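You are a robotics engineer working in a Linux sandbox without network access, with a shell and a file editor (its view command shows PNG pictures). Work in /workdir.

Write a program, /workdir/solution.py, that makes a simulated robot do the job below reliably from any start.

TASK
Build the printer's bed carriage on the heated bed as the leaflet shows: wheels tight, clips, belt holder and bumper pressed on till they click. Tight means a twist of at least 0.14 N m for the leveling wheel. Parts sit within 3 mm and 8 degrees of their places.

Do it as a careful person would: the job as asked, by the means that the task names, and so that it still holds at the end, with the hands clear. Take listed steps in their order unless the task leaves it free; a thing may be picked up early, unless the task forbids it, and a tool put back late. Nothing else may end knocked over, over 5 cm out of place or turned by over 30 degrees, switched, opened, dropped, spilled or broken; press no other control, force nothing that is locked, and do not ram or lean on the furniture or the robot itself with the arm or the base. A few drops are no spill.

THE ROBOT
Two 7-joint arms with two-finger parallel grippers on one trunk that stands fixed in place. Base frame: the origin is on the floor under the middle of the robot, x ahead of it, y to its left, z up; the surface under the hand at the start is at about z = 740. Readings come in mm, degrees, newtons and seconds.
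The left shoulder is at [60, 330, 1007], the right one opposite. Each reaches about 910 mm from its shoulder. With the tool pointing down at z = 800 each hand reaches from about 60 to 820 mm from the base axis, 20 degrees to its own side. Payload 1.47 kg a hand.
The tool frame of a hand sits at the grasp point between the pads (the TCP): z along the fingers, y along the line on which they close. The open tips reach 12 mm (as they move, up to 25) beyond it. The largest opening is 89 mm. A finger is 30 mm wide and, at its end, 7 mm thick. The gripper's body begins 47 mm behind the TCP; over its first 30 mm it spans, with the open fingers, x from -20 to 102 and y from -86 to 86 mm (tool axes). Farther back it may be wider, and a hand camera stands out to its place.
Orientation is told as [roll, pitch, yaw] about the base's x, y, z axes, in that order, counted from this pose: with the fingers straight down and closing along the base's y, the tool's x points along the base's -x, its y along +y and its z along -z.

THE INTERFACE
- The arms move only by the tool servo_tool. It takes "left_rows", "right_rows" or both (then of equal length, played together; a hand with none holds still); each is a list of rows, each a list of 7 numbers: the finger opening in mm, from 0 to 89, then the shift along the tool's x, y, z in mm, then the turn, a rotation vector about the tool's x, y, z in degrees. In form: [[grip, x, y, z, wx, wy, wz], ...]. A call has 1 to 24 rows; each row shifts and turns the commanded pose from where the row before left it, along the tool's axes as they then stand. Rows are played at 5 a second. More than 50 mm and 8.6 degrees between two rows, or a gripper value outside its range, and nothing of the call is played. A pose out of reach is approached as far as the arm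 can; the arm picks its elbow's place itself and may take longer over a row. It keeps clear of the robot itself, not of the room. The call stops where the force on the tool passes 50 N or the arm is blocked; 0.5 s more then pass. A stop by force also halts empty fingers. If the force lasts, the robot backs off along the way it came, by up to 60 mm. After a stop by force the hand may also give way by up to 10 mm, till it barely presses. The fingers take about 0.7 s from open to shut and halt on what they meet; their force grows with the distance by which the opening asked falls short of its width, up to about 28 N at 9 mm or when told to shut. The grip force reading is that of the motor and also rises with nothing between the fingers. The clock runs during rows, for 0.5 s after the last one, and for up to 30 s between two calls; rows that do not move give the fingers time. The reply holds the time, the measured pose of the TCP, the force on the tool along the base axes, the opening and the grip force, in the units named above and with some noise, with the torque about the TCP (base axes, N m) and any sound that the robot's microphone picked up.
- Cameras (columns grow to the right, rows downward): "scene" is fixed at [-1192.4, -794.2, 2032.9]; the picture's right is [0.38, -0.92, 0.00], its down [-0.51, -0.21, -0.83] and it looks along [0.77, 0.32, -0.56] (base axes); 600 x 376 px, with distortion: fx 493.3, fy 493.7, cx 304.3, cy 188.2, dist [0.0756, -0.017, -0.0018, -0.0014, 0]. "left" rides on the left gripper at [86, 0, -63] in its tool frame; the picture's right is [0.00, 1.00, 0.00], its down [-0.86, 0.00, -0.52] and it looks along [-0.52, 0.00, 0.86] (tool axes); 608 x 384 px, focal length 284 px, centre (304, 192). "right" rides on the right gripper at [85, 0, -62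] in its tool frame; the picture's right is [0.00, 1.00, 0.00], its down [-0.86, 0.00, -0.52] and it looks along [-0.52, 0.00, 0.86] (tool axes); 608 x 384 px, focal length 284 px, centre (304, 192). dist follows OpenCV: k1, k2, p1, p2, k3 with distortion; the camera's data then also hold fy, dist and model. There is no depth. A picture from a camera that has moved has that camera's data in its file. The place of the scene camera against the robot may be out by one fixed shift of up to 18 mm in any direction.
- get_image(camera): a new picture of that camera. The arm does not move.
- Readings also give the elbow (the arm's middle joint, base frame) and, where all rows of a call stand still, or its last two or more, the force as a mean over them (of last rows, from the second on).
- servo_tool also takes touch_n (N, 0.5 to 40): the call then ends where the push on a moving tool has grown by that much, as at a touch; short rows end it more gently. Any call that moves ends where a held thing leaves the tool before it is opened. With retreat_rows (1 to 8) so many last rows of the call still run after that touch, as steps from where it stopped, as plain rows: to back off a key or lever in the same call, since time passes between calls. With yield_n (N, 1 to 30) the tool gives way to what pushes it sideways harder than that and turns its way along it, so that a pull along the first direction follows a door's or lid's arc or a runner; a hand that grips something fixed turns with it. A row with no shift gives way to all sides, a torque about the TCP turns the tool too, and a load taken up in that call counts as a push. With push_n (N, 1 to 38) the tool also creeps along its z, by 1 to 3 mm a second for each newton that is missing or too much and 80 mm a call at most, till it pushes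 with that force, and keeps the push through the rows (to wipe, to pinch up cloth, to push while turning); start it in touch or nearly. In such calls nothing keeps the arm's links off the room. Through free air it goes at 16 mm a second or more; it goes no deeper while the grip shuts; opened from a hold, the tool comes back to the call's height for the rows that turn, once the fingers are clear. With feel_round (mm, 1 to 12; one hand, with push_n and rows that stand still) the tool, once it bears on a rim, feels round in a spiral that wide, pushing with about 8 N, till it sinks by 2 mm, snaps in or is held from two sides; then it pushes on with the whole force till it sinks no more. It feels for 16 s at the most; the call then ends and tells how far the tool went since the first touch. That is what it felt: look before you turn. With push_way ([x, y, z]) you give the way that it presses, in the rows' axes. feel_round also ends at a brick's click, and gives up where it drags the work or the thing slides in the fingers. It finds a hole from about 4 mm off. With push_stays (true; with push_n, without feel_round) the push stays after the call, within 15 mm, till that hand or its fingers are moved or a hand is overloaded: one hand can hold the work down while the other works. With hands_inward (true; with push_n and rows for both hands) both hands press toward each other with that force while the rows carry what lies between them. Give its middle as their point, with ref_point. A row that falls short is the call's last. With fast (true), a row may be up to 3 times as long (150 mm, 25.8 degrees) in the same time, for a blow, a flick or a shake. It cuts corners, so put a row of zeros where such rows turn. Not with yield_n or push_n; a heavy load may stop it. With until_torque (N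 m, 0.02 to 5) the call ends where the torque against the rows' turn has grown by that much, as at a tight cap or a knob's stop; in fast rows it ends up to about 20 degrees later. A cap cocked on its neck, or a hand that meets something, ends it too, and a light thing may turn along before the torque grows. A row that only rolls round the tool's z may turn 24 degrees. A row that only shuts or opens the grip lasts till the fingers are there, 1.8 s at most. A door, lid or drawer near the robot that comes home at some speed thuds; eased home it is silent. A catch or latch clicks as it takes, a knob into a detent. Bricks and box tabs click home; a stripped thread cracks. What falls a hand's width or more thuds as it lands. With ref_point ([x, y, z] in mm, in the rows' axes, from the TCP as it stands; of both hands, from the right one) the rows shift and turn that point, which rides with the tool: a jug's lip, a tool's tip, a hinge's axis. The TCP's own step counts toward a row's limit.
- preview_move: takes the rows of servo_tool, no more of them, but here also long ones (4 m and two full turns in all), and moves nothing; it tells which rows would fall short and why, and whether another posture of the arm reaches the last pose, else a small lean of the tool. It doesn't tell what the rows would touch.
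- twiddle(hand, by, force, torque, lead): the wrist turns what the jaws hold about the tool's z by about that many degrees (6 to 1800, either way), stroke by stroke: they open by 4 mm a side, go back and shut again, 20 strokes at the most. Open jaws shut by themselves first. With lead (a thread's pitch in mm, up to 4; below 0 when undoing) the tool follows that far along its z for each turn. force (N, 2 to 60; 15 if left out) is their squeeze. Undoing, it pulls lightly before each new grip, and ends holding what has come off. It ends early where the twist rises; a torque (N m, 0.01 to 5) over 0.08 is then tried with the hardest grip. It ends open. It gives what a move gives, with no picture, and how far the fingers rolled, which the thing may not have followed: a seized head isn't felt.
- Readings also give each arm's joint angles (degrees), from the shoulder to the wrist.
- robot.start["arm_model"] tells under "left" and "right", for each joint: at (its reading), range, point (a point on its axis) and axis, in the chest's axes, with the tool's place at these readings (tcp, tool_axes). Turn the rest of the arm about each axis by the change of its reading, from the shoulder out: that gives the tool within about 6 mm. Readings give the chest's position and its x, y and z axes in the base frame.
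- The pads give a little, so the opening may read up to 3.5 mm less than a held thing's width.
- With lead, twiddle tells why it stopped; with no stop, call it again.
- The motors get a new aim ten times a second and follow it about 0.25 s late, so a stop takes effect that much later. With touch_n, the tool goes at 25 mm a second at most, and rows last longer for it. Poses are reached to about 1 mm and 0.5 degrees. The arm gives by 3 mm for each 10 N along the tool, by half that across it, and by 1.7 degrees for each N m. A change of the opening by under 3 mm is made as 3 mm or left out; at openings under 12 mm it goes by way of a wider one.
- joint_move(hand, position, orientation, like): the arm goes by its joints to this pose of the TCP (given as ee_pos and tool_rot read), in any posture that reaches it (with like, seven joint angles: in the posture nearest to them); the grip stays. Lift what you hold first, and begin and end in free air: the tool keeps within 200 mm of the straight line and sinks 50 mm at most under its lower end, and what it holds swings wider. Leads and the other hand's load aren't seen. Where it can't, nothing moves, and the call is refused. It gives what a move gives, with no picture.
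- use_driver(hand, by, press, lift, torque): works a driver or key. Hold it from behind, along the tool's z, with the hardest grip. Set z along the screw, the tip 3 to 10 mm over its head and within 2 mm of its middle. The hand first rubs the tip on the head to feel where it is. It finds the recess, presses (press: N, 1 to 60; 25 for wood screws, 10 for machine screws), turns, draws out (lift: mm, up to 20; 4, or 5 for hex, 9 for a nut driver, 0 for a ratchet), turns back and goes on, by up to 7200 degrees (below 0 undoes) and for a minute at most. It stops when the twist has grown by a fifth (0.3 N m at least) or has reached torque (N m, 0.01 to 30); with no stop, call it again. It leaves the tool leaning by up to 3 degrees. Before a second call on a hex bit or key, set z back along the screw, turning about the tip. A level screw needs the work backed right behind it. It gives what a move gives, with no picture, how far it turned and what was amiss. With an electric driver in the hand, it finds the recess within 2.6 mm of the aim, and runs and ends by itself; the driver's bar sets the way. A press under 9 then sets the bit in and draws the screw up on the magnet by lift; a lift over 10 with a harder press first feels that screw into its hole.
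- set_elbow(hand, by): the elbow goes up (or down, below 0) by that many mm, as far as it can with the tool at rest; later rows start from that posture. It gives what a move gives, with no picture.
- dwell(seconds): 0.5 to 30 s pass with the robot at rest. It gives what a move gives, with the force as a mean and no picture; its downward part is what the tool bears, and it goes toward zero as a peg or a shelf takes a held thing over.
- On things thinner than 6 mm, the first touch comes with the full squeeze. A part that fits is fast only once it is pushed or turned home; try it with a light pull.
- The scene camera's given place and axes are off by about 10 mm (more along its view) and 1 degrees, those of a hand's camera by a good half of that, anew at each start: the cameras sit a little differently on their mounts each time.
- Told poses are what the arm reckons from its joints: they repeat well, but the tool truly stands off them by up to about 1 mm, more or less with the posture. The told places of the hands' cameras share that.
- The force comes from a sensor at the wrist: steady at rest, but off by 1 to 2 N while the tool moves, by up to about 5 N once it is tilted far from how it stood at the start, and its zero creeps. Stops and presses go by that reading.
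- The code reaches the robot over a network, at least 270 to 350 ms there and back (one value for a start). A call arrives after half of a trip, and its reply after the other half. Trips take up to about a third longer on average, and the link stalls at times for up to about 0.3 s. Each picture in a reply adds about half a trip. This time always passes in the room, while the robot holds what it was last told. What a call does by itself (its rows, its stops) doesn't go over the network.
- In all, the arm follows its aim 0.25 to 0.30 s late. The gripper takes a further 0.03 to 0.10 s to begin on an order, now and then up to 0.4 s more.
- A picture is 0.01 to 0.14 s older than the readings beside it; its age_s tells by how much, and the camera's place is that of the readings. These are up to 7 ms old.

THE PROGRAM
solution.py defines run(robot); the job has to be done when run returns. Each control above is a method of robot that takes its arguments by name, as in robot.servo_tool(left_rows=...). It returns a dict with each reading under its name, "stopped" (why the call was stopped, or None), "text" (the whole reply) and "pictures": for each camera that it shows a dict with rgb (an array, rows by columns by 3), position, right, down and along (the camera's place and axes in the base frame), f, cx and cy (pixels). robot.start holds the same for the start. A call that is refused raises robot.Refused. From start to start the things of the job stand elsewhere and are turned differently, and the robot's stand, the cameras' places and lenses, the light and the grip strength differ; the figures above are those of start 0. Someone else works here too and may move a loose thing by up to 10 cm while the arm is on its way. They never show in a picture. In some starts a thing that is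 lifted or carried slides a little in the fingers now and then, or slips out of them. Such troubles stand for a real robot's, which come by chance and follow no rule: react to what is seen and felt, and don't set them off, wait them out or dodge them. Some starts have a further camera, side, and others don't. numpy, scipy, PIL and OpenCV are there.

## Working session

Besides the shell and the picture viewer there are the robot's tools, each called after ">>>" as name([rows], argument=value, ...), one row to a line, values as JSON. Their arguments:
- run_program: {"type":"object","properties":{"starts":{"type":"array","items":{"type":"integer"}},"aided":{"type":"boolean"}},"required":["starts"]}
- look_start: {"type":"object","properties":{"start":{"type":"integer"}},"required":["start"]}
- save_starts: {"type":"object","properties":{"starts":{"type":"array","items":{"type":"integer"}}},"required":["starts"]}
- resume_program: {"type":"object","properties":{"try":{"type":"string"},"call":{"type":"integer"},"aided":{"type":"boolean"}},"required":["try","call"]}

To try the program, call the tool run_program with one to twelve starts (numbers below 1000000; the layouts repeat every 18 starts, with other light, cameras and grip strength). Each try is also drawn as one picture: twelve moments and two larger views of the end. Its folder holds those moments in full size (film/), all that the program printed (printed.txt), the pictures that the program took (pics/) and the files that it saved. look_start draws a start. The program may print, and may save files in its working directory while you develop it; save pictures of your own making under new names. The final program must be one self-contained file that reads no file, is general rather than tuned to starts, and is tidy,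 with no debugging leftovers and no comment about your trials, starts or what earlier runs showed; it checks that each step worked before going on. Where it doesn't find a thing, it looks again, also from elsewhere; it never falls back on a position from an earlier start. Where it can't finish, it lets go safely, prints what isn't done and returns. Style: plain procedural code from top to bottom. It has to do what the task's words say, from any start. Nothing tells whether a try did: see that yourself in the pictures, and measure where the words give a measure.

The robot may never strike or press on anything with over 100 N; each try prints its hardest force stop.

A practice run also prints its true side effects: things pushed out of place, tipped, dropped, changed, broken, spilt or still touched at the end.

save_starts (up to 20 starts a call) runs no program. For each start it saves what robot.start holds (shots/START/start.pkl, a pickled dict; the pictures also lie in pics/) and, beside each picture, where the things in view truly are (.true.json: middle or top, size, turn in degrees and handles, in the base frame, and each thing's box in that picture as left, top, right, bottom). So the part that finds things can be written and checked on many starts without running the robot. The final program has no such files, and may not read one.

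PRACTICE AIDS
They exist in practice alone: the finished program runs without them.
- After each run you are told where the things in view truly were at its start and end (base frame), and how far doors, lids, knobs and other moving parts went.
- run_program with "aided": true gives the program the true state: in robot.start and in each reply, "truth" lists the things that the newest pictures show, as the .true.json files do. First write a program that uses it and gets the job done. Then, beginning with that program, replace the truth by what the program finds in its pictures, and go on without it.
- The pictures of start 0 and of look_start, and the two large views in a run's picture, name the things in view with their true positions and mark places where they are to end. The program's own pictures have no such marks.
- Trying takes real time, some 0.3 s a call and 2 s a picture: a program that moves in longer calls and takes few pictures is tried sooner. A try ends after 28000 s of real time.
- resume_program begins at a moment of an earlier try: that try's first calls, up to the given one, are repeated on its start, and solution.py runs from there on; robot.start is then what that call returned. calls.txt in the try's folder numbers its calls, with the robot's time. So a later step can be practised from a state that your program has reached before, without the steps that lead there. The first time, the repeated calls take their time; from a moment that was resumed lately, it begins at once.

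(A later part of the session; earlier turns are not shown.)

```bash
cd /workdir && sed -n 620,1200p solution.py
```

```text
    points = [hand_points(cell["grip"][hand]), on_both_fingers(FINGER["points"], reading(hand, "width"))]
    if cell["held"]:
        points.append(carry(cell["held"]["grasp"], cell["held"]["shape"]["at"][::5]))
    heights = np.maximum(height_map(25), TABLE + 18)
    offsets = wrists_of(hand, poses)[0] - SHOULDERS[hand]
    spans = np.linalg.norm(offsets[:, :2], axis=1)
    within_reach = spans.clip(160, np.sqrt(644 ** 2 - offsets[:, 2] ** 2))
    poses[1:, :2, 3] += (offsets[:, :2] * (within_reach / spans - 1)[:, None])[1:]
    rises = maximum_filter1d(np.maximum(12 - headroom(heights, poses, np.vstack(points)), 0), 3)
    return lines_through(start, [raised(each, rise) for each, rise in zip(poses, rises)] + [goal],
                         30 if cell["held"] else 48)


def follow(hand, goal, grip=None):
    if not play(hand, route(hand, goal), grip):
        raise Snag(f"the {hand} hand was stopped on its way")


def waypoint(hand, matrix):
    """An upright pose near this one, high, within easy reach and well short of the leaflet."""
    spot = np.array([*matrix[:2, 3], np.clip(matrix[2, 3], 900, 1000)])
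    for leaflet in things_that_are("fixed", "leaflet"):
        spot -= max(0, carry(inverse(leaflet["place"]), spot)[0] + 90) * leaflet["place"][:3, 0]
    away = outward(hand, spot)
    spot[:2] = (SHOULDERS[hand] + np.clip(length((spot - SHOULDERS[hand])[:2]), 280, 600) * heading(away))[:2]
    return hand_pose(spot, away + np.clip(wrist_twist(hand, matrix), -150, 150))


def go_empty(hand, goal, grip):
    """Take an empty hand to a pose; on a long way, or if the elbow or wrist has wandered, by the joints."""
    misfit = np.abs(np.array(reading(hand, "joint angles")) - upright_posture(hand, waypoint(hand, goal)))
    if misfit[[0, 2]].max() > 45 or misfit[[4, 6]].max() > 120:
        play(hand, route(hand, waypoint(hand, cell["aim"][hand])))
        if cell["reply"]["stopped"] or tool(hand)[2, 3] < TABLE + 120:
            raise Snag(f"the {hand} hand does not get clear of the table")
        straighten(hand, waypoint(hand, goal))
    follow(hand, goal, grip)


def parking(hand):
    return hand_pose((300, sign_of(hand) * 560, 1000), sign_of(hand) * 45)


def park(hand):
    if flat_gap(tool(hand), parking(hand)) > 20:
        go_empty(hand, parking(hand), WIDE_OPEN)


def travel(hand, goal, grip):
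    """Take an empty hand to a pose in free air, with the other one out of its way."""
    park(other_hand(hand))
    cell["busy"] = hand
    go_empty(hand, goal, grip)


# ---------------------------------------------------------------- taking pictures

def take_picture(hand):
    shot = cell["robot"].get_image(camera=hand)["pictures"][hand]
    rgb = np.asarray(shot["rgb"])
    opening = reading(hand, "width")
    fingers = both_sides((-15, 15), (opening / 2, opening / 2 + 14), (-60, tip_reach(opening)))
    return {"rgb": rgb, "smooth": cv2.GaussianBlur(rgb.astype(np.float32), (0, 0), 0.6), "f": shot["f"],
            "centre": np.array([shot["cx"], shot["cy"]]) - 0.5, "hand": hand, "tool": tool(hand),
            "camera": tool(hand) @ cell["mount"][hand], "blockers": [(fingers, tool(hand))]}


def told_mount(hand):
    shot = cell["robot"].start["pictures"][hand]
    camera = pose(shot["position"])
    camera[:3, :3] = Rotation.from_matrix(np.array([shot["right"], shot["down"], shot["along"]]).T).as_matrix()
    return inverse(tool(hand)) @ camera


def viewpoint(hand, target, distance, side, lean):
    """The tool's pose from which its camera looks straight at the target."""
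    turned = hand_pose((0, 0, 0), side, lean)
    return shifted(turned, np.asarray(target) - carry(turned @ cell["mount"][hand], (0, 0, distance)))


def nearer_hand(position):
    return "left" if position[1] > 0 else "right"


def look_at(hand, target, distance, twist=0, lean=40):
    """A picture of the target from the free place that is nearest to the one asked for."""
    options = np.array(list(itertools.product(range(-135, 136, 15), range(-10, 61, 10))))
    poses = np.array([viewpoint(hand, target, distance, outward(hand, target) + option[0], option[1])
                      for option in options])
    costs = strain(hand, poses, [WIDE_OPEN], clearance_maps()) + np.abs(options - (twist, lean)) @ (0.05, 0.1)
    if np.isinf(costs.min()):
        raise Snag("no place to look from")
    travel(hand, poses[costs.argmin()], WIDE_OPEN)
    return take_picture(hand)


def mount_misses(change, mount, bed, sightings):
    """How far the bed's marks fall from where they were seen, with mount and bed changed."""
    mount = mount @ pose(change[:3], change[3:6])
    bed = bed @ level(*change[6:8], 0, change[8])
    misses = [(project(dict(picture, camera=picture["tool"] @ mount), carry(bed, marks)) - pixels).ravel()
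              for picture, marks, pixels in sightings]
    return np.concatenate(misses + [change[:3] / 10, change[3:6]])


def calibrate(pictures, mount, bed):
    """The camera's true mount and the bed's pose, from several pictures of the bed."""
    marks = np.array(list(itertools.product((-100, 0, 100), (-100, 0, 100), [0])), float)
    for spread in ((8, 8, 8, 0.5, 0.5, 1), (2, 2, 2, 0.3, 0.3, 0.4), (1, 1, 1, 0.2, 0.2, 0.2)):
        sightings = []
        for picture in pictures:
            picture["camera"] = picture["tool"] @ mount
            place, share = fit([picture], SHAPES["bed"], bed, spread)
            pixels = project(picture, carry(place, marks))
            inside = (np.abs(pixels - picture["centre"]) < picture["centre"] + 30).all(1)
            if share > 0.4:
                sightings.append((picture, marks[inside], pixels[inside]))
        if len(sightings) < 2:
            raise Snag("the bed is not seen well enough")
        solved = least_squares(mount_misses, np.zeros(9), loss="soft_l1", f_scale=0.5, args=(mount, bed, sightings))
        mount, bed = mount @ pose(solved.x[:3], solved.x[3:6]), bed @ level(*solved.x[6:8], 0, solved.x[8])
    return mount, bed


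# ---------------------------------------------------------------- finding the large things

VIEW_STEP = 2.5
VIEW_GRID = np.stack(np.meshgrid(np.arange(150, 1150, VIEW_STEP), np.arange(-800, 800, VIEW_STEP), [0.0],
                                 indexing="ij"), -1)[:, :, 0]


def ramp(values, start, end):
    return np.clip((values - start) / (end - start), 0, 1)


def log_colours(picture):
    """Red over green, green over blue, and green, all as logarithms."""
    red, green, blue = np.log(picture["smooth"] + 6).transpose(2, 0, 1)
    return np.stack([red - green, green - blue, green], -1)


def wood_colour(picture):
    colours = log_colours(picture).reshape(-1, 3)
    return np.median(colours[(colours > (0.03, 0.2, 4.2)).all(1)], 0)


def large_colour(picture, name):
    """How well each pixel has the colour of a large thing, judged against the table's wood."""
    red, yellow, light = (log_colours(picture) - wood_colour(picture)).transpose(2, 0, 1)
    return {"green": ramp(red, -0.3, -0.45) * ramp(yellow, -0.2, -0.05) * ramp(light, -1.8, -1.4),
            "blue": ramp(red, -0.3, -0.45) * ramp(yellow, -0.5, -0.7) * ramp(light, -2.2, -1.8),
            "white": ramp(yellow, -0.15, -0.22) * ramp(light, -0.25, 0),
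            "beech": ramp(red - 0.55 * yellow, 0.02, 0.06) * ramp(red, 0.3, 0.2) * ramp(light, -1, -0.7)}[name]


def paint(mask, outlines, value):
    for outline in outlines:
        cv2.fillConvexPoly(mask, cv2.convexHull(np.round(8 * outline.clip(-4000, 4000)).astype(np.int32)),
                           value, shift=3)
    return mask


def grown(mask, by):
    return cv2.dilate(mask, np.ones((2 * by + 1, 2 * by + 1)))


def outlines_in(picture, bodies, place):
    return [project(picture, carry(place, each["points"])) for each in bodies]


def open_pixels(picture):
    """A mask of the pixels that the fingers leave free."""
    return paint(np.ones(picture["rgb"].shape[:2], np.float32), outlines_in(picture, *picture["blockers"][0]), 0)


def top_view(pictures, colour, z):
    """How much of this colour the pictures show on the level plane at z."""
    total = count = 0
    for picture in pictures:
        pixels, free = project(picture, VIEW_GRID + z * UP).astype(np.float32), open_pixels(picture)
        total = total + cv2.remap(large_colour(picture, colour) * free, pixels, None, cv2.INTER_LINEAR)
        count = count + cv2.remap(free, pixels, None, cv2.INTER_LINEAR)
    return total / np.maximum(count, 1)


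def stencil(bodies, yaw):
    outlines = [carry(level(0, 0, 0, yaw), each["points"])[:, 1::-1] / VIEW_STEP + 105 for each in bodies]
    mask = paint(np.zeros((211, 211), np.float32), outlines, 1)
    return mask / mask.sum()


def locate(view, coloured, around, yaws, z):
    """The pose at which the coloured bodies stand out most from their surroundings, and by how much."""
    best = (-1.0, None)
    for yaw in yaws:
        scores = cv2.filter2D(view, -1, stencil(coloured, yaw) - stencil(around, yaw), borderType=cv2.BORDER_CONSTANT)
        if scores.max() > best[0]:
            best = (scores.max(), level(*VIEW_GRID.reshape(-1, 3)[scores.argmax(), :2], z, yaw))
    return best


def patch(x0, x1, y0, y1):
    return box((x0, x1), (y0, y1), (0, 1))


def find_bed(pictures):
    """The bed shows by the thin green blocks of its jig; broad patches of green are something else."""
    view = top_view(pictures, "green", BED_TOP + 2)
    broad = grown(cv2.erode(np.float32(view > 0.3), np.ones((13, 13))), 20)
    return locate(view * (1 - broad), JIG_BLOCKS, [patch(-100, 100, -100, 100)], range(-30, 31, 3), BED_TOP)


def find_leaflet(pictures):
    around = [patch(-30, 0, -210, 210), patch(0, 30, -240, -210), patch(0, 30, 210, 240)]
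    return locate(top_view(pictures, "white", TABLE), [patch(0, 30, -210, 210)], around, range(-40, 41, 2), TABLE)


def find_rack(pictures, bed):
    view = top_view(pictures, "beech", TABLE + 8) * (np.linalg.norm((VIEW_GRID - bed[:3, 3])[..., :2], axis=2) < 520)
    return locate(view.astype(np.float32), [patch(-20, 20, -85, 85)], [patch(-35, 35, -100, 100)],
                  range(-90, 90, 6), TABLE)


def find_plate(pictures, z):
    seats = [patch(x - 16, x + 16, y - 12, y + 12) for x, y in SEATS]
    return locate(top_view(pictures, "blue", z + 8), seats, [patch(-90, 90, -90, 90)], range(-180, 180, 5), z)


# ---------------------------------------------------------------- finding the small parts

COLOURS = {"cover": "orange", "tall spacer": "red", "wheel": "yellow", "clip": "green", "holder": "purple",
           "short spacer": "grey", "bearing": "grey", "bumper": "grey"}
UPRIGHT, TIPPED, ROLLED, OVERTURNED = (pose(turn=turn) for turn in ((0, 0, 0), (0, -90, 0), (90, 0, 0), (180, 0, 0)))
# The ways in which a part can rest, the usual one first, each with the turn after which it looks the same.
RESTS = {"plate": [(UPRIGHT, 360)],
         "cover": [(UPRIGHT, 360), (OVERTURNED, 360), (ROLLED, 360), (inverse(TIPPED), 360)],
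         "tall spacer": [(UPRIGHT, 1), (TIPPED, 180)],
         "short spacer": [(UPRIGHT, 1), (TIPPED, 180)],
         "wheel": [(UPRIGHT, 1), (TIPPED, 360), (OVERTURNED, 1)],
         "bearing": [(UPRIGHT, 180), (TIPPED, 1)],
         "clip": [(TIPPED, 360), (UPRIGHT, 180), (OVERTURNED, 180), (ROLLED, 360)],
         "bumper": [(UPRIGHT, 1), (TIPPED, 360), (OVERTURNED, 1)],
         "holder": [(UPRIGHT, 180), (TIPPED, 360), (ROLLED, 360), (OVERTURNED, 180)]}
LETTERING = [patch(-101, -80, -40, 40), patch(90, 101, -70, 31), patch(90, 108, 43, 63)]
HOLES = {"short spacer": [(15 * UP, UP), (0 * UP, -UP)], "bumper": [(0 * UP, -UP)],
         "bearing": [(7.5 * UP + 12 * heading(end), heading(end)) for end in (0, 180)]}


def resting(kind, rest, spot, yaw):
    """The pose of a part that rests with its middle over a spot."""
    points = carry(rest, SHAPES[kind]["points"])
    foot = (points.min(0) + points.max(0)) / 2
    return level(*spot, yaw) @ shifted(rest, (-foot[0], -foot[1], -points[:, 2].min()))


def rest_of(kind, place):
    return int(np.argmax([rest[2, :3] @ place[2, :3] for rest, _ in RESTS[kind]]))


def part_colours(picture):
    """How well each pixel has each of the parts' colours."""
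    colours = log_colours(picture) - cell["wood"][picture["hand"]] + (0.15, 0.33, 0)
    warm, red = colours[..., :2] @ heading(65)[:2], colours[..., :2] @ heading(-25)[:2]
    hue = np.degrees(np.arctan2(-red, warm))
    lit = ramp(picture["smooth"].max(2), 14, 24)
    wooden = ((np.abs(red) < 0.07) & (warm > 0.12) & (warm < 0.7)) * lit
    around = (cv2.blur(warm * wooden, (81, 81)) + 0.003) / (cv2.blur(wooden, (81, 81)) + 0.01)
    light = colours[..., 2] - cv2.blur(colours[..., 2] * wooden, (41, 41)) / (cv2.blur(wooden, (41, 41)) + 0.01)
    grey = lit * ramp(warm / around, 0.85, 0.5) * ramp(np.abs(red), 0.2, 0.12)
    dark = ramp(light, -0.9, -1.3) * grown(cv2.erode(grey, np.ones((4, 4))), 9)
    return {"red": lit * ramp(red, 0.15, 0.35) * ramp(hue, -29, -35) * ramp(hue, -80, -65),
            "orange": lit * ramp(red, 0.03, 0.12) * ramp(hue, -38, -32) * ramp(hue, -4, -9),
            "yellow": lit * ramp(red, -0.08, -0.18) * ramp(hue, 32, 24) * ramp(warm, 0.35, 0.55),
            "green": lit * ramp(red, -0.1, -0.28) * ramp(hue, 27, 36) * ramp(hue, 100, 85),
            "purple": lit * ramp(red, 0.12, 0.3) * ramp(hue, -85, -100) * ramp(hue, -160, -145),
            "grey": ramp(warm, -0.45, -0.25) * np.maximum(grey, dark),
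            "wood": wooden * ramp(warm / around, 0.5, 0.7)}


def silhouette(picture, shape, place):
    return paint(np.zeros(picture["rgb"].shape[:2], np.float32), outlines_in(picture, shape["bodies"], place), 1)


def best_overlay(picture, mask, kind, rest, yaws, spot):
    """The pose near a spot in which the part's outline covers the mask best, and how well."""
    best = (-1.0, None)
    centre = project(picture, spot + 8 * UP)
    half = int(30 * picture["f"] / max(carry(inverse(picture["camera"]), spot)[2], 60)) + 6
    window = cv2.getRectSubPix(mask, (3 * half, 3 * half), tuple(centre))
    for yaw in yaws:
        outlines = outlines_in(picture, SHAPES[kind]["bodies"], resting(kind, rest, spot, yaw))
        drawn = paint(np.zeros((2 * half, 2 * half), np.float32), [each - centre + half - 0.5 for each in outlines], 1)
        covered, near = (cv2.matchTemplate(window, each, cv2.TM_CCORR) for each in (drawn, grown(drawn, half // 5)))
        scores = covered / np.sqrt(drawn.sum() * (near + 1))
        if scores.max() > best[0]:
            shift = np.array(np.unravel_index(scores.argmax(), scores.shape))[::-1] - half / 2
            found = onto_height(picture, centre + shift, spot[2] + 8) - 8 * UP
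            best = (float(scores.max()), resting(kind, rest, found, yaw))
    return best


def hole_contrast(picture, kind, place):
    """Above 0 if the part's holes that face the camera look dark, below 0 if they do not."""
    eye = carry(inverse(place), picture["camera"][:3, 3])
    light = log_colours(picture)[..., 2]
    face = light[silhouette(picture, SHAPES[kind], place) > 0]
< truncated lines 307-320 >
...aximum.accumulate(light[::-1])[::-1])
    return side * (2 * ramp(np.percentile((banks - light).max(0), 70), 0.02, 0.11) - 1)


def way_up(pictures, kind, place):
    """How well the pictures bear out a pose of a part that has the same outline when it is turned over."""
    if kind == "wheel":
        return np.mean([groove_contrast(picture, place) for picture in pictures])
    return np.mean([hole_contrast(picture, kind, place) for picture in pictures]) if kind == "bumper" else 0.0


def identify(picture, mask, kinds, spot):
    """The score, kind and pose of the part that a patch of colour shows."""
    guesses = [(0.0, None, None)]
    for kind in kinds:
        for k, (rest, period) in enumerate(RESTS[kind]):
            for first in range(0, period, 60):
                cover, place = best_overlay(picture, mask, kind, rest, range(0, period, 15)[first // 15:][:4], spot)
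                if cover > 0.6:
                    place, share = fit([picture], SHAPES[kind], place, (1.5, 1.5, 0.1, 0, 0, 5 * (period > 1)))
                    score = cover + 0.5 * share + 0.1 * hole_contrast(picture, kind, place) - 0.12 * (k > 0)
                    guesses.append((score, kind, place))
    return best_of(guesses)


def loose_parts():
    return [thing for thing in things_that_are("loose") if thing["kind"] in COLOURS]


def table_pixels(picture):
    """A mask of the pixels in which a loose part can show."""
    free = open_pixels(picture)
    free[:3] = free[-3:] = free[:, :3] = free[:, -3:] = 0
    for thing in cell["things"]:
        if thing["kind"] not in ("rack", "rest") and not (thing["state"] == "loose" and thing["kind"] in COLOURS):
            free *= 1 - grown(silhouette(picture, thing["shape"], thing["place"]), 2)
    return free


def share_of(mask, drawn):
    return float((mask * drawn).sum() / max(drawn.sum(), 1))


def patches_of(picture, mask):
    """The spots on the table where the mask has a patch of about a part's size."""
    solid = cv2.morphologyEx((mask > 0.5).astype(np.uint8), cv2.MORPH_OPEN, np.ones((3, 3)))
    _, _, boxes, centres = cv2.connectedComponentsWithStats(cv2.morphologyEx(solid, cv2.MORPH_CLOSE, np.ones((5, 5))))
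    for (left, top, wide, high, size), centre in zip(boxes[1:], centres[1:]):
        spot = onto_height(picture, centre, TABLE + 8) - 8 * UP
        sight = spot - picture["camera"][:3, 3]
        area = size * (sight @ picture["camera"][:3, 2] / picture["f"]) ** 2
        whole = min(left, top, mask.shape[1] - left - wide, mask.shape[0] - top - high) > 4
        if whole and 70 < area < 4000 and -sight[2] > 0.5 * length(sight):
            yield spot


def note_sighting(kind, place, quality):
    """Keep a sighting, unless something was seen better in the same place; it is doubtful if it is news.

    Another part can stand close to the middle of the cover, in the corner between its tab and its box.
    """
    new = new_thing(kind, place, "loose", quality=quality, doubtful=True)
    rivals = [thing for thing in loose_parts() if length((middle_of(thing) - middle_of(new))[:2])
              < (10 if [kind, thing["kind"]].count("cover") == 1 else 15)]
    for thing in sorted(rivals, key=lambda thing: thing["quality"])[:-1]:
        forget(thing)
        if thing["kind"] == kind and rest_of(kind, thing["place"]) == rest_of(kind, place):
            new.update(doubtful=thing["doubtful"], examined=thing["examined"])


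def note_parts(picture):
    """Bring the list of loose parts up to date with a picture."""
    colours, free = part_colours(picture), table_pixels(picture)
    for thing in loose_parts():
        drawn = silhouette(picture, thing["shape"], thing["place"])
        if (share_of(free, grown(drawn, 4)) > 0.99 and share_of(colours["wood"], drawn) > 0.75
                and fit([picture], thing["shape"], thing["place"], (1, 1, 0.1, 0, 0, 1))[1] < 0.35):
            forget(thing)
    for colour in sorted(set(COLOURS.values())):
        mask = colours[colour].astype(np.float32) * free
        for spot in patches_of(picture, mask):
            score, kind, place = identify(picture, mask, [kind for kind in COLOURS if COLOURS[kind] == colour], spot)
            if kind:
                drawn = silhouette(picture, SHAPES[kind], place)
                ring = (grown(drawn, 9) - grown(drawn, 3)) * free
                score -= 0.5 * (1 - share_of(colours["wood"], ring)) + 1.5 * (1 - share_of(free, grown(drawn, 1)))
                if score > 0.93:
                    note_sighting(kind, place, score - length(spot - picture["camera"][:3, 3]) / 1500)


def clues(picture, kind):
    """Maps of the edges in eight directions that no known thing explains, and last one of the part's colour."""
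    colours, free = part_colours(picture), open_pixels(picture)
    for thing in cell["things"]:
        if COLOURS.get(thing["kind"]) == COLOURS[kind]:
            free *= 1 - grown(silhouette(picture, thing["shape"], thing["place"]), 2)
    if COLOURS[kind] == "green":
        paint(free, outlines_in(picture, JIG_BLOCKS, only("bed")["place"]), 0)
    colour = (colours[COLOURS[kind]] * free * (0.15 if COLOURS[kind] == "grey" else 0.5)).astype(np.float32)
    paint(free, outlines_in(picture, LETTERING, only("bed")["place"]), 0)
    for other in set(COLOURS.values()) - {"grey", COLOURS[kind]}:
        free *= grown(1 - colours[other], 2)
    for thing in cell["things"]:
        edges = visible_edges(picture, thing["shape"], thing["place"])[0]
        for pixel in project(picture, carry(thing["place"], edges)):
            cv2.circle(free, pixel.round().astype(int).tolist(), 2, 0, -1)
    across, down = (cv2.Sobel(np.log(picture["smooth"] + 25), -1, *way) for way in ((1, 0), (0, 1)))
    slopes = np.array([np.linalg.norm(x * across + y * down, axis=2) for x, y, _ in map(heading, np.arange(8) * 22.5)])
    edges = free * (slopes > 0.9 * slopes.max(0)) * slopes ** 2 / (slopes ** 2 + 0.6 ** 2)
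    edges = [cv2.GaussianBlur(each.astype(np.float32), (0, 0), 1.0) for each in edges]
    return np.array([each - cv2.blur(each, (25, 25)) for each in edges] + [colour - cv2.blur(colour, (81, 81))])


def evidence(picture, maps, shape, place, shifts):
    """How well the clues bear out a pose, after each of the shifts."""
    points, normals = visible_edges(dict(picture, blockers=[]), shape, place)
    if len(points) < 12:
        return np.zeros(len(shifts))
    thin = slice(None, None, 1 + len(points) // 60)
    ways = np.round(np.arctan2(normals[thin, 1], normals[thin, 0]) * 8 / np.pi).astype(int) % 8
    points = np.vstack([points[thin], 0.8 * points[thin] + 0.2 * shape["points"].mean(0)])
    middle = carry(place, shape["points"].mean(0))
    moves = project(picture, middle + shifts) - project(picture, middle)
    pixels = (project(picture, carry(place, points)) + moves[:, None] + 0.5).astype(int)
    pixels = pixels.clip(0, np.array(maps.shape[:0:-1]) - 1)
    return 2 * maps[np.r_[ways, 0 * ways + 8], pixels[..., 1], pixels[..., 0]].mean(1)


def find_strays(kind, pictures, spots, seat):
    """Scores and poses, best first and well apart, of a part that lies anyhow near the spots, or in its seat."""
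    shape, maps = SHAPES[kind], [clues(picture, kind) for picture in pictures]

    def support(place, shifts):
        return np.sort([evidence(*view, shape, place, shifts) for view in zip(pictures, maps)], 0)[-3:].mean(0)

    tile = np.array(list(itertools.product(np.arange(-24, 25, 1.5), np.arange(-24, 25, 1.5), [0])))
    floors = cv2.erode(height_map(1), np.ones((9, 9))), height_map(1), height_map(8)
    guesses = []
    for spot in np.array(spots) * (1, 1, 0):
        shifts = np.unique(np.vstack([tile + np.outer(height_at(floor, spot + tile), UP) for floor in floors]), axis=0)
        for rest, period in RESTS[kind]:
            for yaw in range(0, period, 15):
                place = resting(kind, rest, spot + BED_TOP * UP, yaw)
                scores = support(place, shifts - BED_TOP * UP)
                guesses.append((scores.max(), shifted(place, shifts[scores.argmax()] - BED_TOP * UP)))
    fits = []
    for guess in [seat] + [place for _, place in sorted(guesses, key=lambda guess: -guess[0])[:24]]:
        for spread, trust in (((2, 2, 0.5, 0, 0, 6), 1.0), ((2, 2, 3, 8, 8, 6), 0.92)):
            place = fit(pictures, shape, guess, spread)[0]
            score = support(place, np.zeros((1, 3)))[0] * (1 + 0.3 * way_up(pictures, kind, place))
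            fits.append((trust * score, place))
    strays = []
    for score, place in sorted(fits, key=lambda each: -each[0]):
        if all(flat_gap(place, other) > 30 for _, other in strays):
            strays.append((score, place))
    return strays


# ---------------------------------------------------------------- choosing how to take a part and where to put it

# Where the pads pinch: the middle, the line on which they close, the width, and half the face's size.
# Only the first grip leaves the part free to go into its seat.
ALONG_X, ALONG_Y, ALONG_Z = (0, 0, 90), (0, 0, 0), (90, 0, 0)
GRIPS = {"cover": [((11, -32, 8), ALONG_X, 20, (10, 8)), ((11, -32.5, 8), ALONG_Y, 25, (10, 8)),
                   ((0, -4, 1.5), ALONG_X, 18, (12, 1)), ((0, -4, 1.5), ALONG_Z, 3, (9, 12))],
         "tall spacer": [((0, 0, 9), ALONG_Y, 16, (4, 9))],
         "short spacer": [((0, 0, 7.5), ALONG_Y, 16, (4, 7.5))],
         "plate": [((0, 0, 2), ALONG_X, 25, (12, 2))],
         "wheel": [((0, 0, 7), ALONG_Y, 38, (10, 7))],
         "bearing": [((0, 0, 7.5), ALONG_X, 24, (6, 6)), ((0, 0, 7.5), ALONG_Y, 15, (12, 4))],
         "clip": [((0, 0, 11), ALONG_Y, 30, (8, 11)), ((0, 0, 11), ALONG_X, 16, (15, 11))],
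         "bumper": [((0, 0, 8), ALONG_Y, 16, (4, 8))],
         "holder": [((0, 0, 10), ALONG_X, 18, (12, 10)), ((0, 0, 5), ALONG_Y, 30, (9, 5))]}
# How high above a part's underside the finger tips have to stay: where it lies loose, and in its seat.
FLOORS = {"cover": (4.2, 4.2), "tall spacer": (2.5, 2.5), "short spacer": (2.5, 2.5), "plate": (-3, -4),
          "wheel": (2.5, 2.5), "bearing": (2.5, 7), "clip": (1.5, 6.5), "bumper": (2.5, 4), "holder": (2.5, 4)}
GAP, NARROW_GAP = 13.0, 5.0
RELAY_COST = 3.0


def lean_of(matrix):
    return float(np.degrees(np.arctan2(matrix[2, 0], -matrix[2, 2])))


def alike(kind, place):
    """The poses in which the part looks the same as in this one."""
    rest, period = RESTS[kind][rest_of(kind, place)]
    ground = place @ inverse(resting(kind, rest, (0, 0, 0), 0))
    return np.array([ground @ resting(kind, rest, (0, 0, 0), turn) for turn in range(0, 360, max(period, 15))])


@functools.cache
def grasps(kind, grip, rests, seating):
    """Poses of the tool on the part that suit both rests, each as deep as it may go, and their costs.

    A part that is tipped onto another face may have to be let go a few mm above the table.
    """
    middle, turn, width, half = GRIPS[kind][grip]
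    frame, tip = pose(middle, turn), tip_reach(width)
    stands = [resting(kind, RESTS[kind][rest][0], (0, 0, 0), 0) for rest in rests]
    face = carry(frame, list(itertools.product(np.linspace(-1, 1, 9) * half[0], [0], np.linspace(-1, 1, 9) * half[1])))
    beyond = np.abs(carry(inverse(frame), SHAPES[kind]["at"])[:, 1]) - width / 2
    jutting = SHAPES[kind]["at"][(beyond > 1) & (beyond < 20)]
    backs = np.array(list(itertools.product(range(-14, 15), [0], np.arange(-tip - 8, -tip + 20, 0.5))))
    falls = (0, 4, 8) if rests[0] != rests[1] and not seating else (0,)
    poses, costs = [], []
    for angle, flip in itertools.product(range(0, 360, 5), (0, 180)):
        turned = frame @ pose(turn=(0, angle, 0)) @ hand_pose((0, 0, 0), flip)
        leans = np.array([lean_of(stand @ turned) for stand in stands])
        if any(abs((stand @ turned)[2, 1]) > 0.1 for stand in stands) or leans.min() < -36 or leans.max() > 66:
            continue
        touched, met = (carry(inverse(turned), points) - backs[:, None] for points in (face, jutting))
        shares = (ramp(np.abs(touched[..., 0]), 15, 13) * ramp(touched[..., 2], tip + 0.5, tip - 1.5)).mean(1)
        shares *= ((np.abs(met[..., 0]) > 15.5) | (met[..., 2] > tip + 0.5)).all(1)
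        clear = [np.min([carry(stand @ turned, backs + (15 * side, 0, tip))[:, 2] for side in SIDES], 0) - floor
                 for stand, floor in zip(stands, (FLOORS[kind][0], FLOORS[kind][seating]))]
        for extra, fall in itertools.product((0, 4, 8), falls):
            worth = shares * (clear[0] > extra - 0.01) * (clear[1] > -fall - 0.01)
            best = (worth - 0.004 * np.abs(backs[:, 0]) + 0.0001 * backs[:, 2]).argmax()
            if worth[best] > 0.2 + 0.1 * (seating or fall > 0) and (kind != "plate" or abs(leans[0]) < 21):
                poses.append(turned @ pose(backs[best]))
                costs.append(2 * max(0, 0.7 - worth[best]) + 0.015 * np.abs(leans).sum() + 0.5 * grip + 0.4 * extra
                             + 0.3 * fall + 0.1 * seating * max(0, abs(leans[1]) - 20))
    return np.array(poses), np.array(costs)


def above_table(tools, width):
    """The poses of the tool, raised where its finger tips would reach the table."""
    tips = tools[..., 2, 3] + tip_reach(width) * tools[..., 2, 2] - 15 * np.abs(tools[..., 2, 0])
    lifted = tools.copy()
    lifted[..., 2, 3] += np.maximum(TABLE + 1.5 - tips, 0)
    return lifted


def grasp_costs(hand, tools, openings, maps):
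    """The cost of each of these poses of the tool, higher where such a grasp has failed."""
    flat = tools.reshape(-1, 4, 4)
    costs = strain(hand, flat, openings, maps)
    for failed in cell["failed"]:
        near = np.linalg.norm(flat[:, :3, 3] - failed[:3, 3], axis=1) < 25
        costs += 2 * near * ((flat[:, :3, :3] * failed[:3, :3]).sum((1, 2)) > 2.75)
    return costs.reshape(tools.shape[:2])


def best_transfer(part, start, goal, seating, maps):
    """The cheapest way to take a part from one pose to another in a single hold."""
    kind, best = part["kind"], {"cost": np.inf}
    starts, goals = alike(kind, start), alike(kind, goal)
    for grip, hand in itertools.product(range(1 if seating else len(GRIPS[kind])), HANDS):
        poses, costs = grasps(kind, grip, (rest_of(kind, start), rest_of(kind, goal)), seating)
        if len(poses):
            width = GRIPS[kind][grip][2]
            taking, giving = (grasp_costs(hand, tools, (width + 3, width + GAP), maps)
                              for tools in (starts[:, None] @ poses, above_table(goals[:, None] @ poses, width)))
            costs = costs + taking.min(0) + giving.min(0) + flat_gap(start, goal) / 500 + 0.3 * (hand != cell["busy"])
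            k = costs.argmin()
            if costs[k] < best["cost"]:
                best = {"cost": costs[k], "part": part, "hand": hand, "grasp": poses[k], "width": width,
                        "start": starts[taking[:, k].argmin()], "goal": goals[giving[:, k].argmin()],
                        "opening": width + GAP, "seating": seating}
    return best
```

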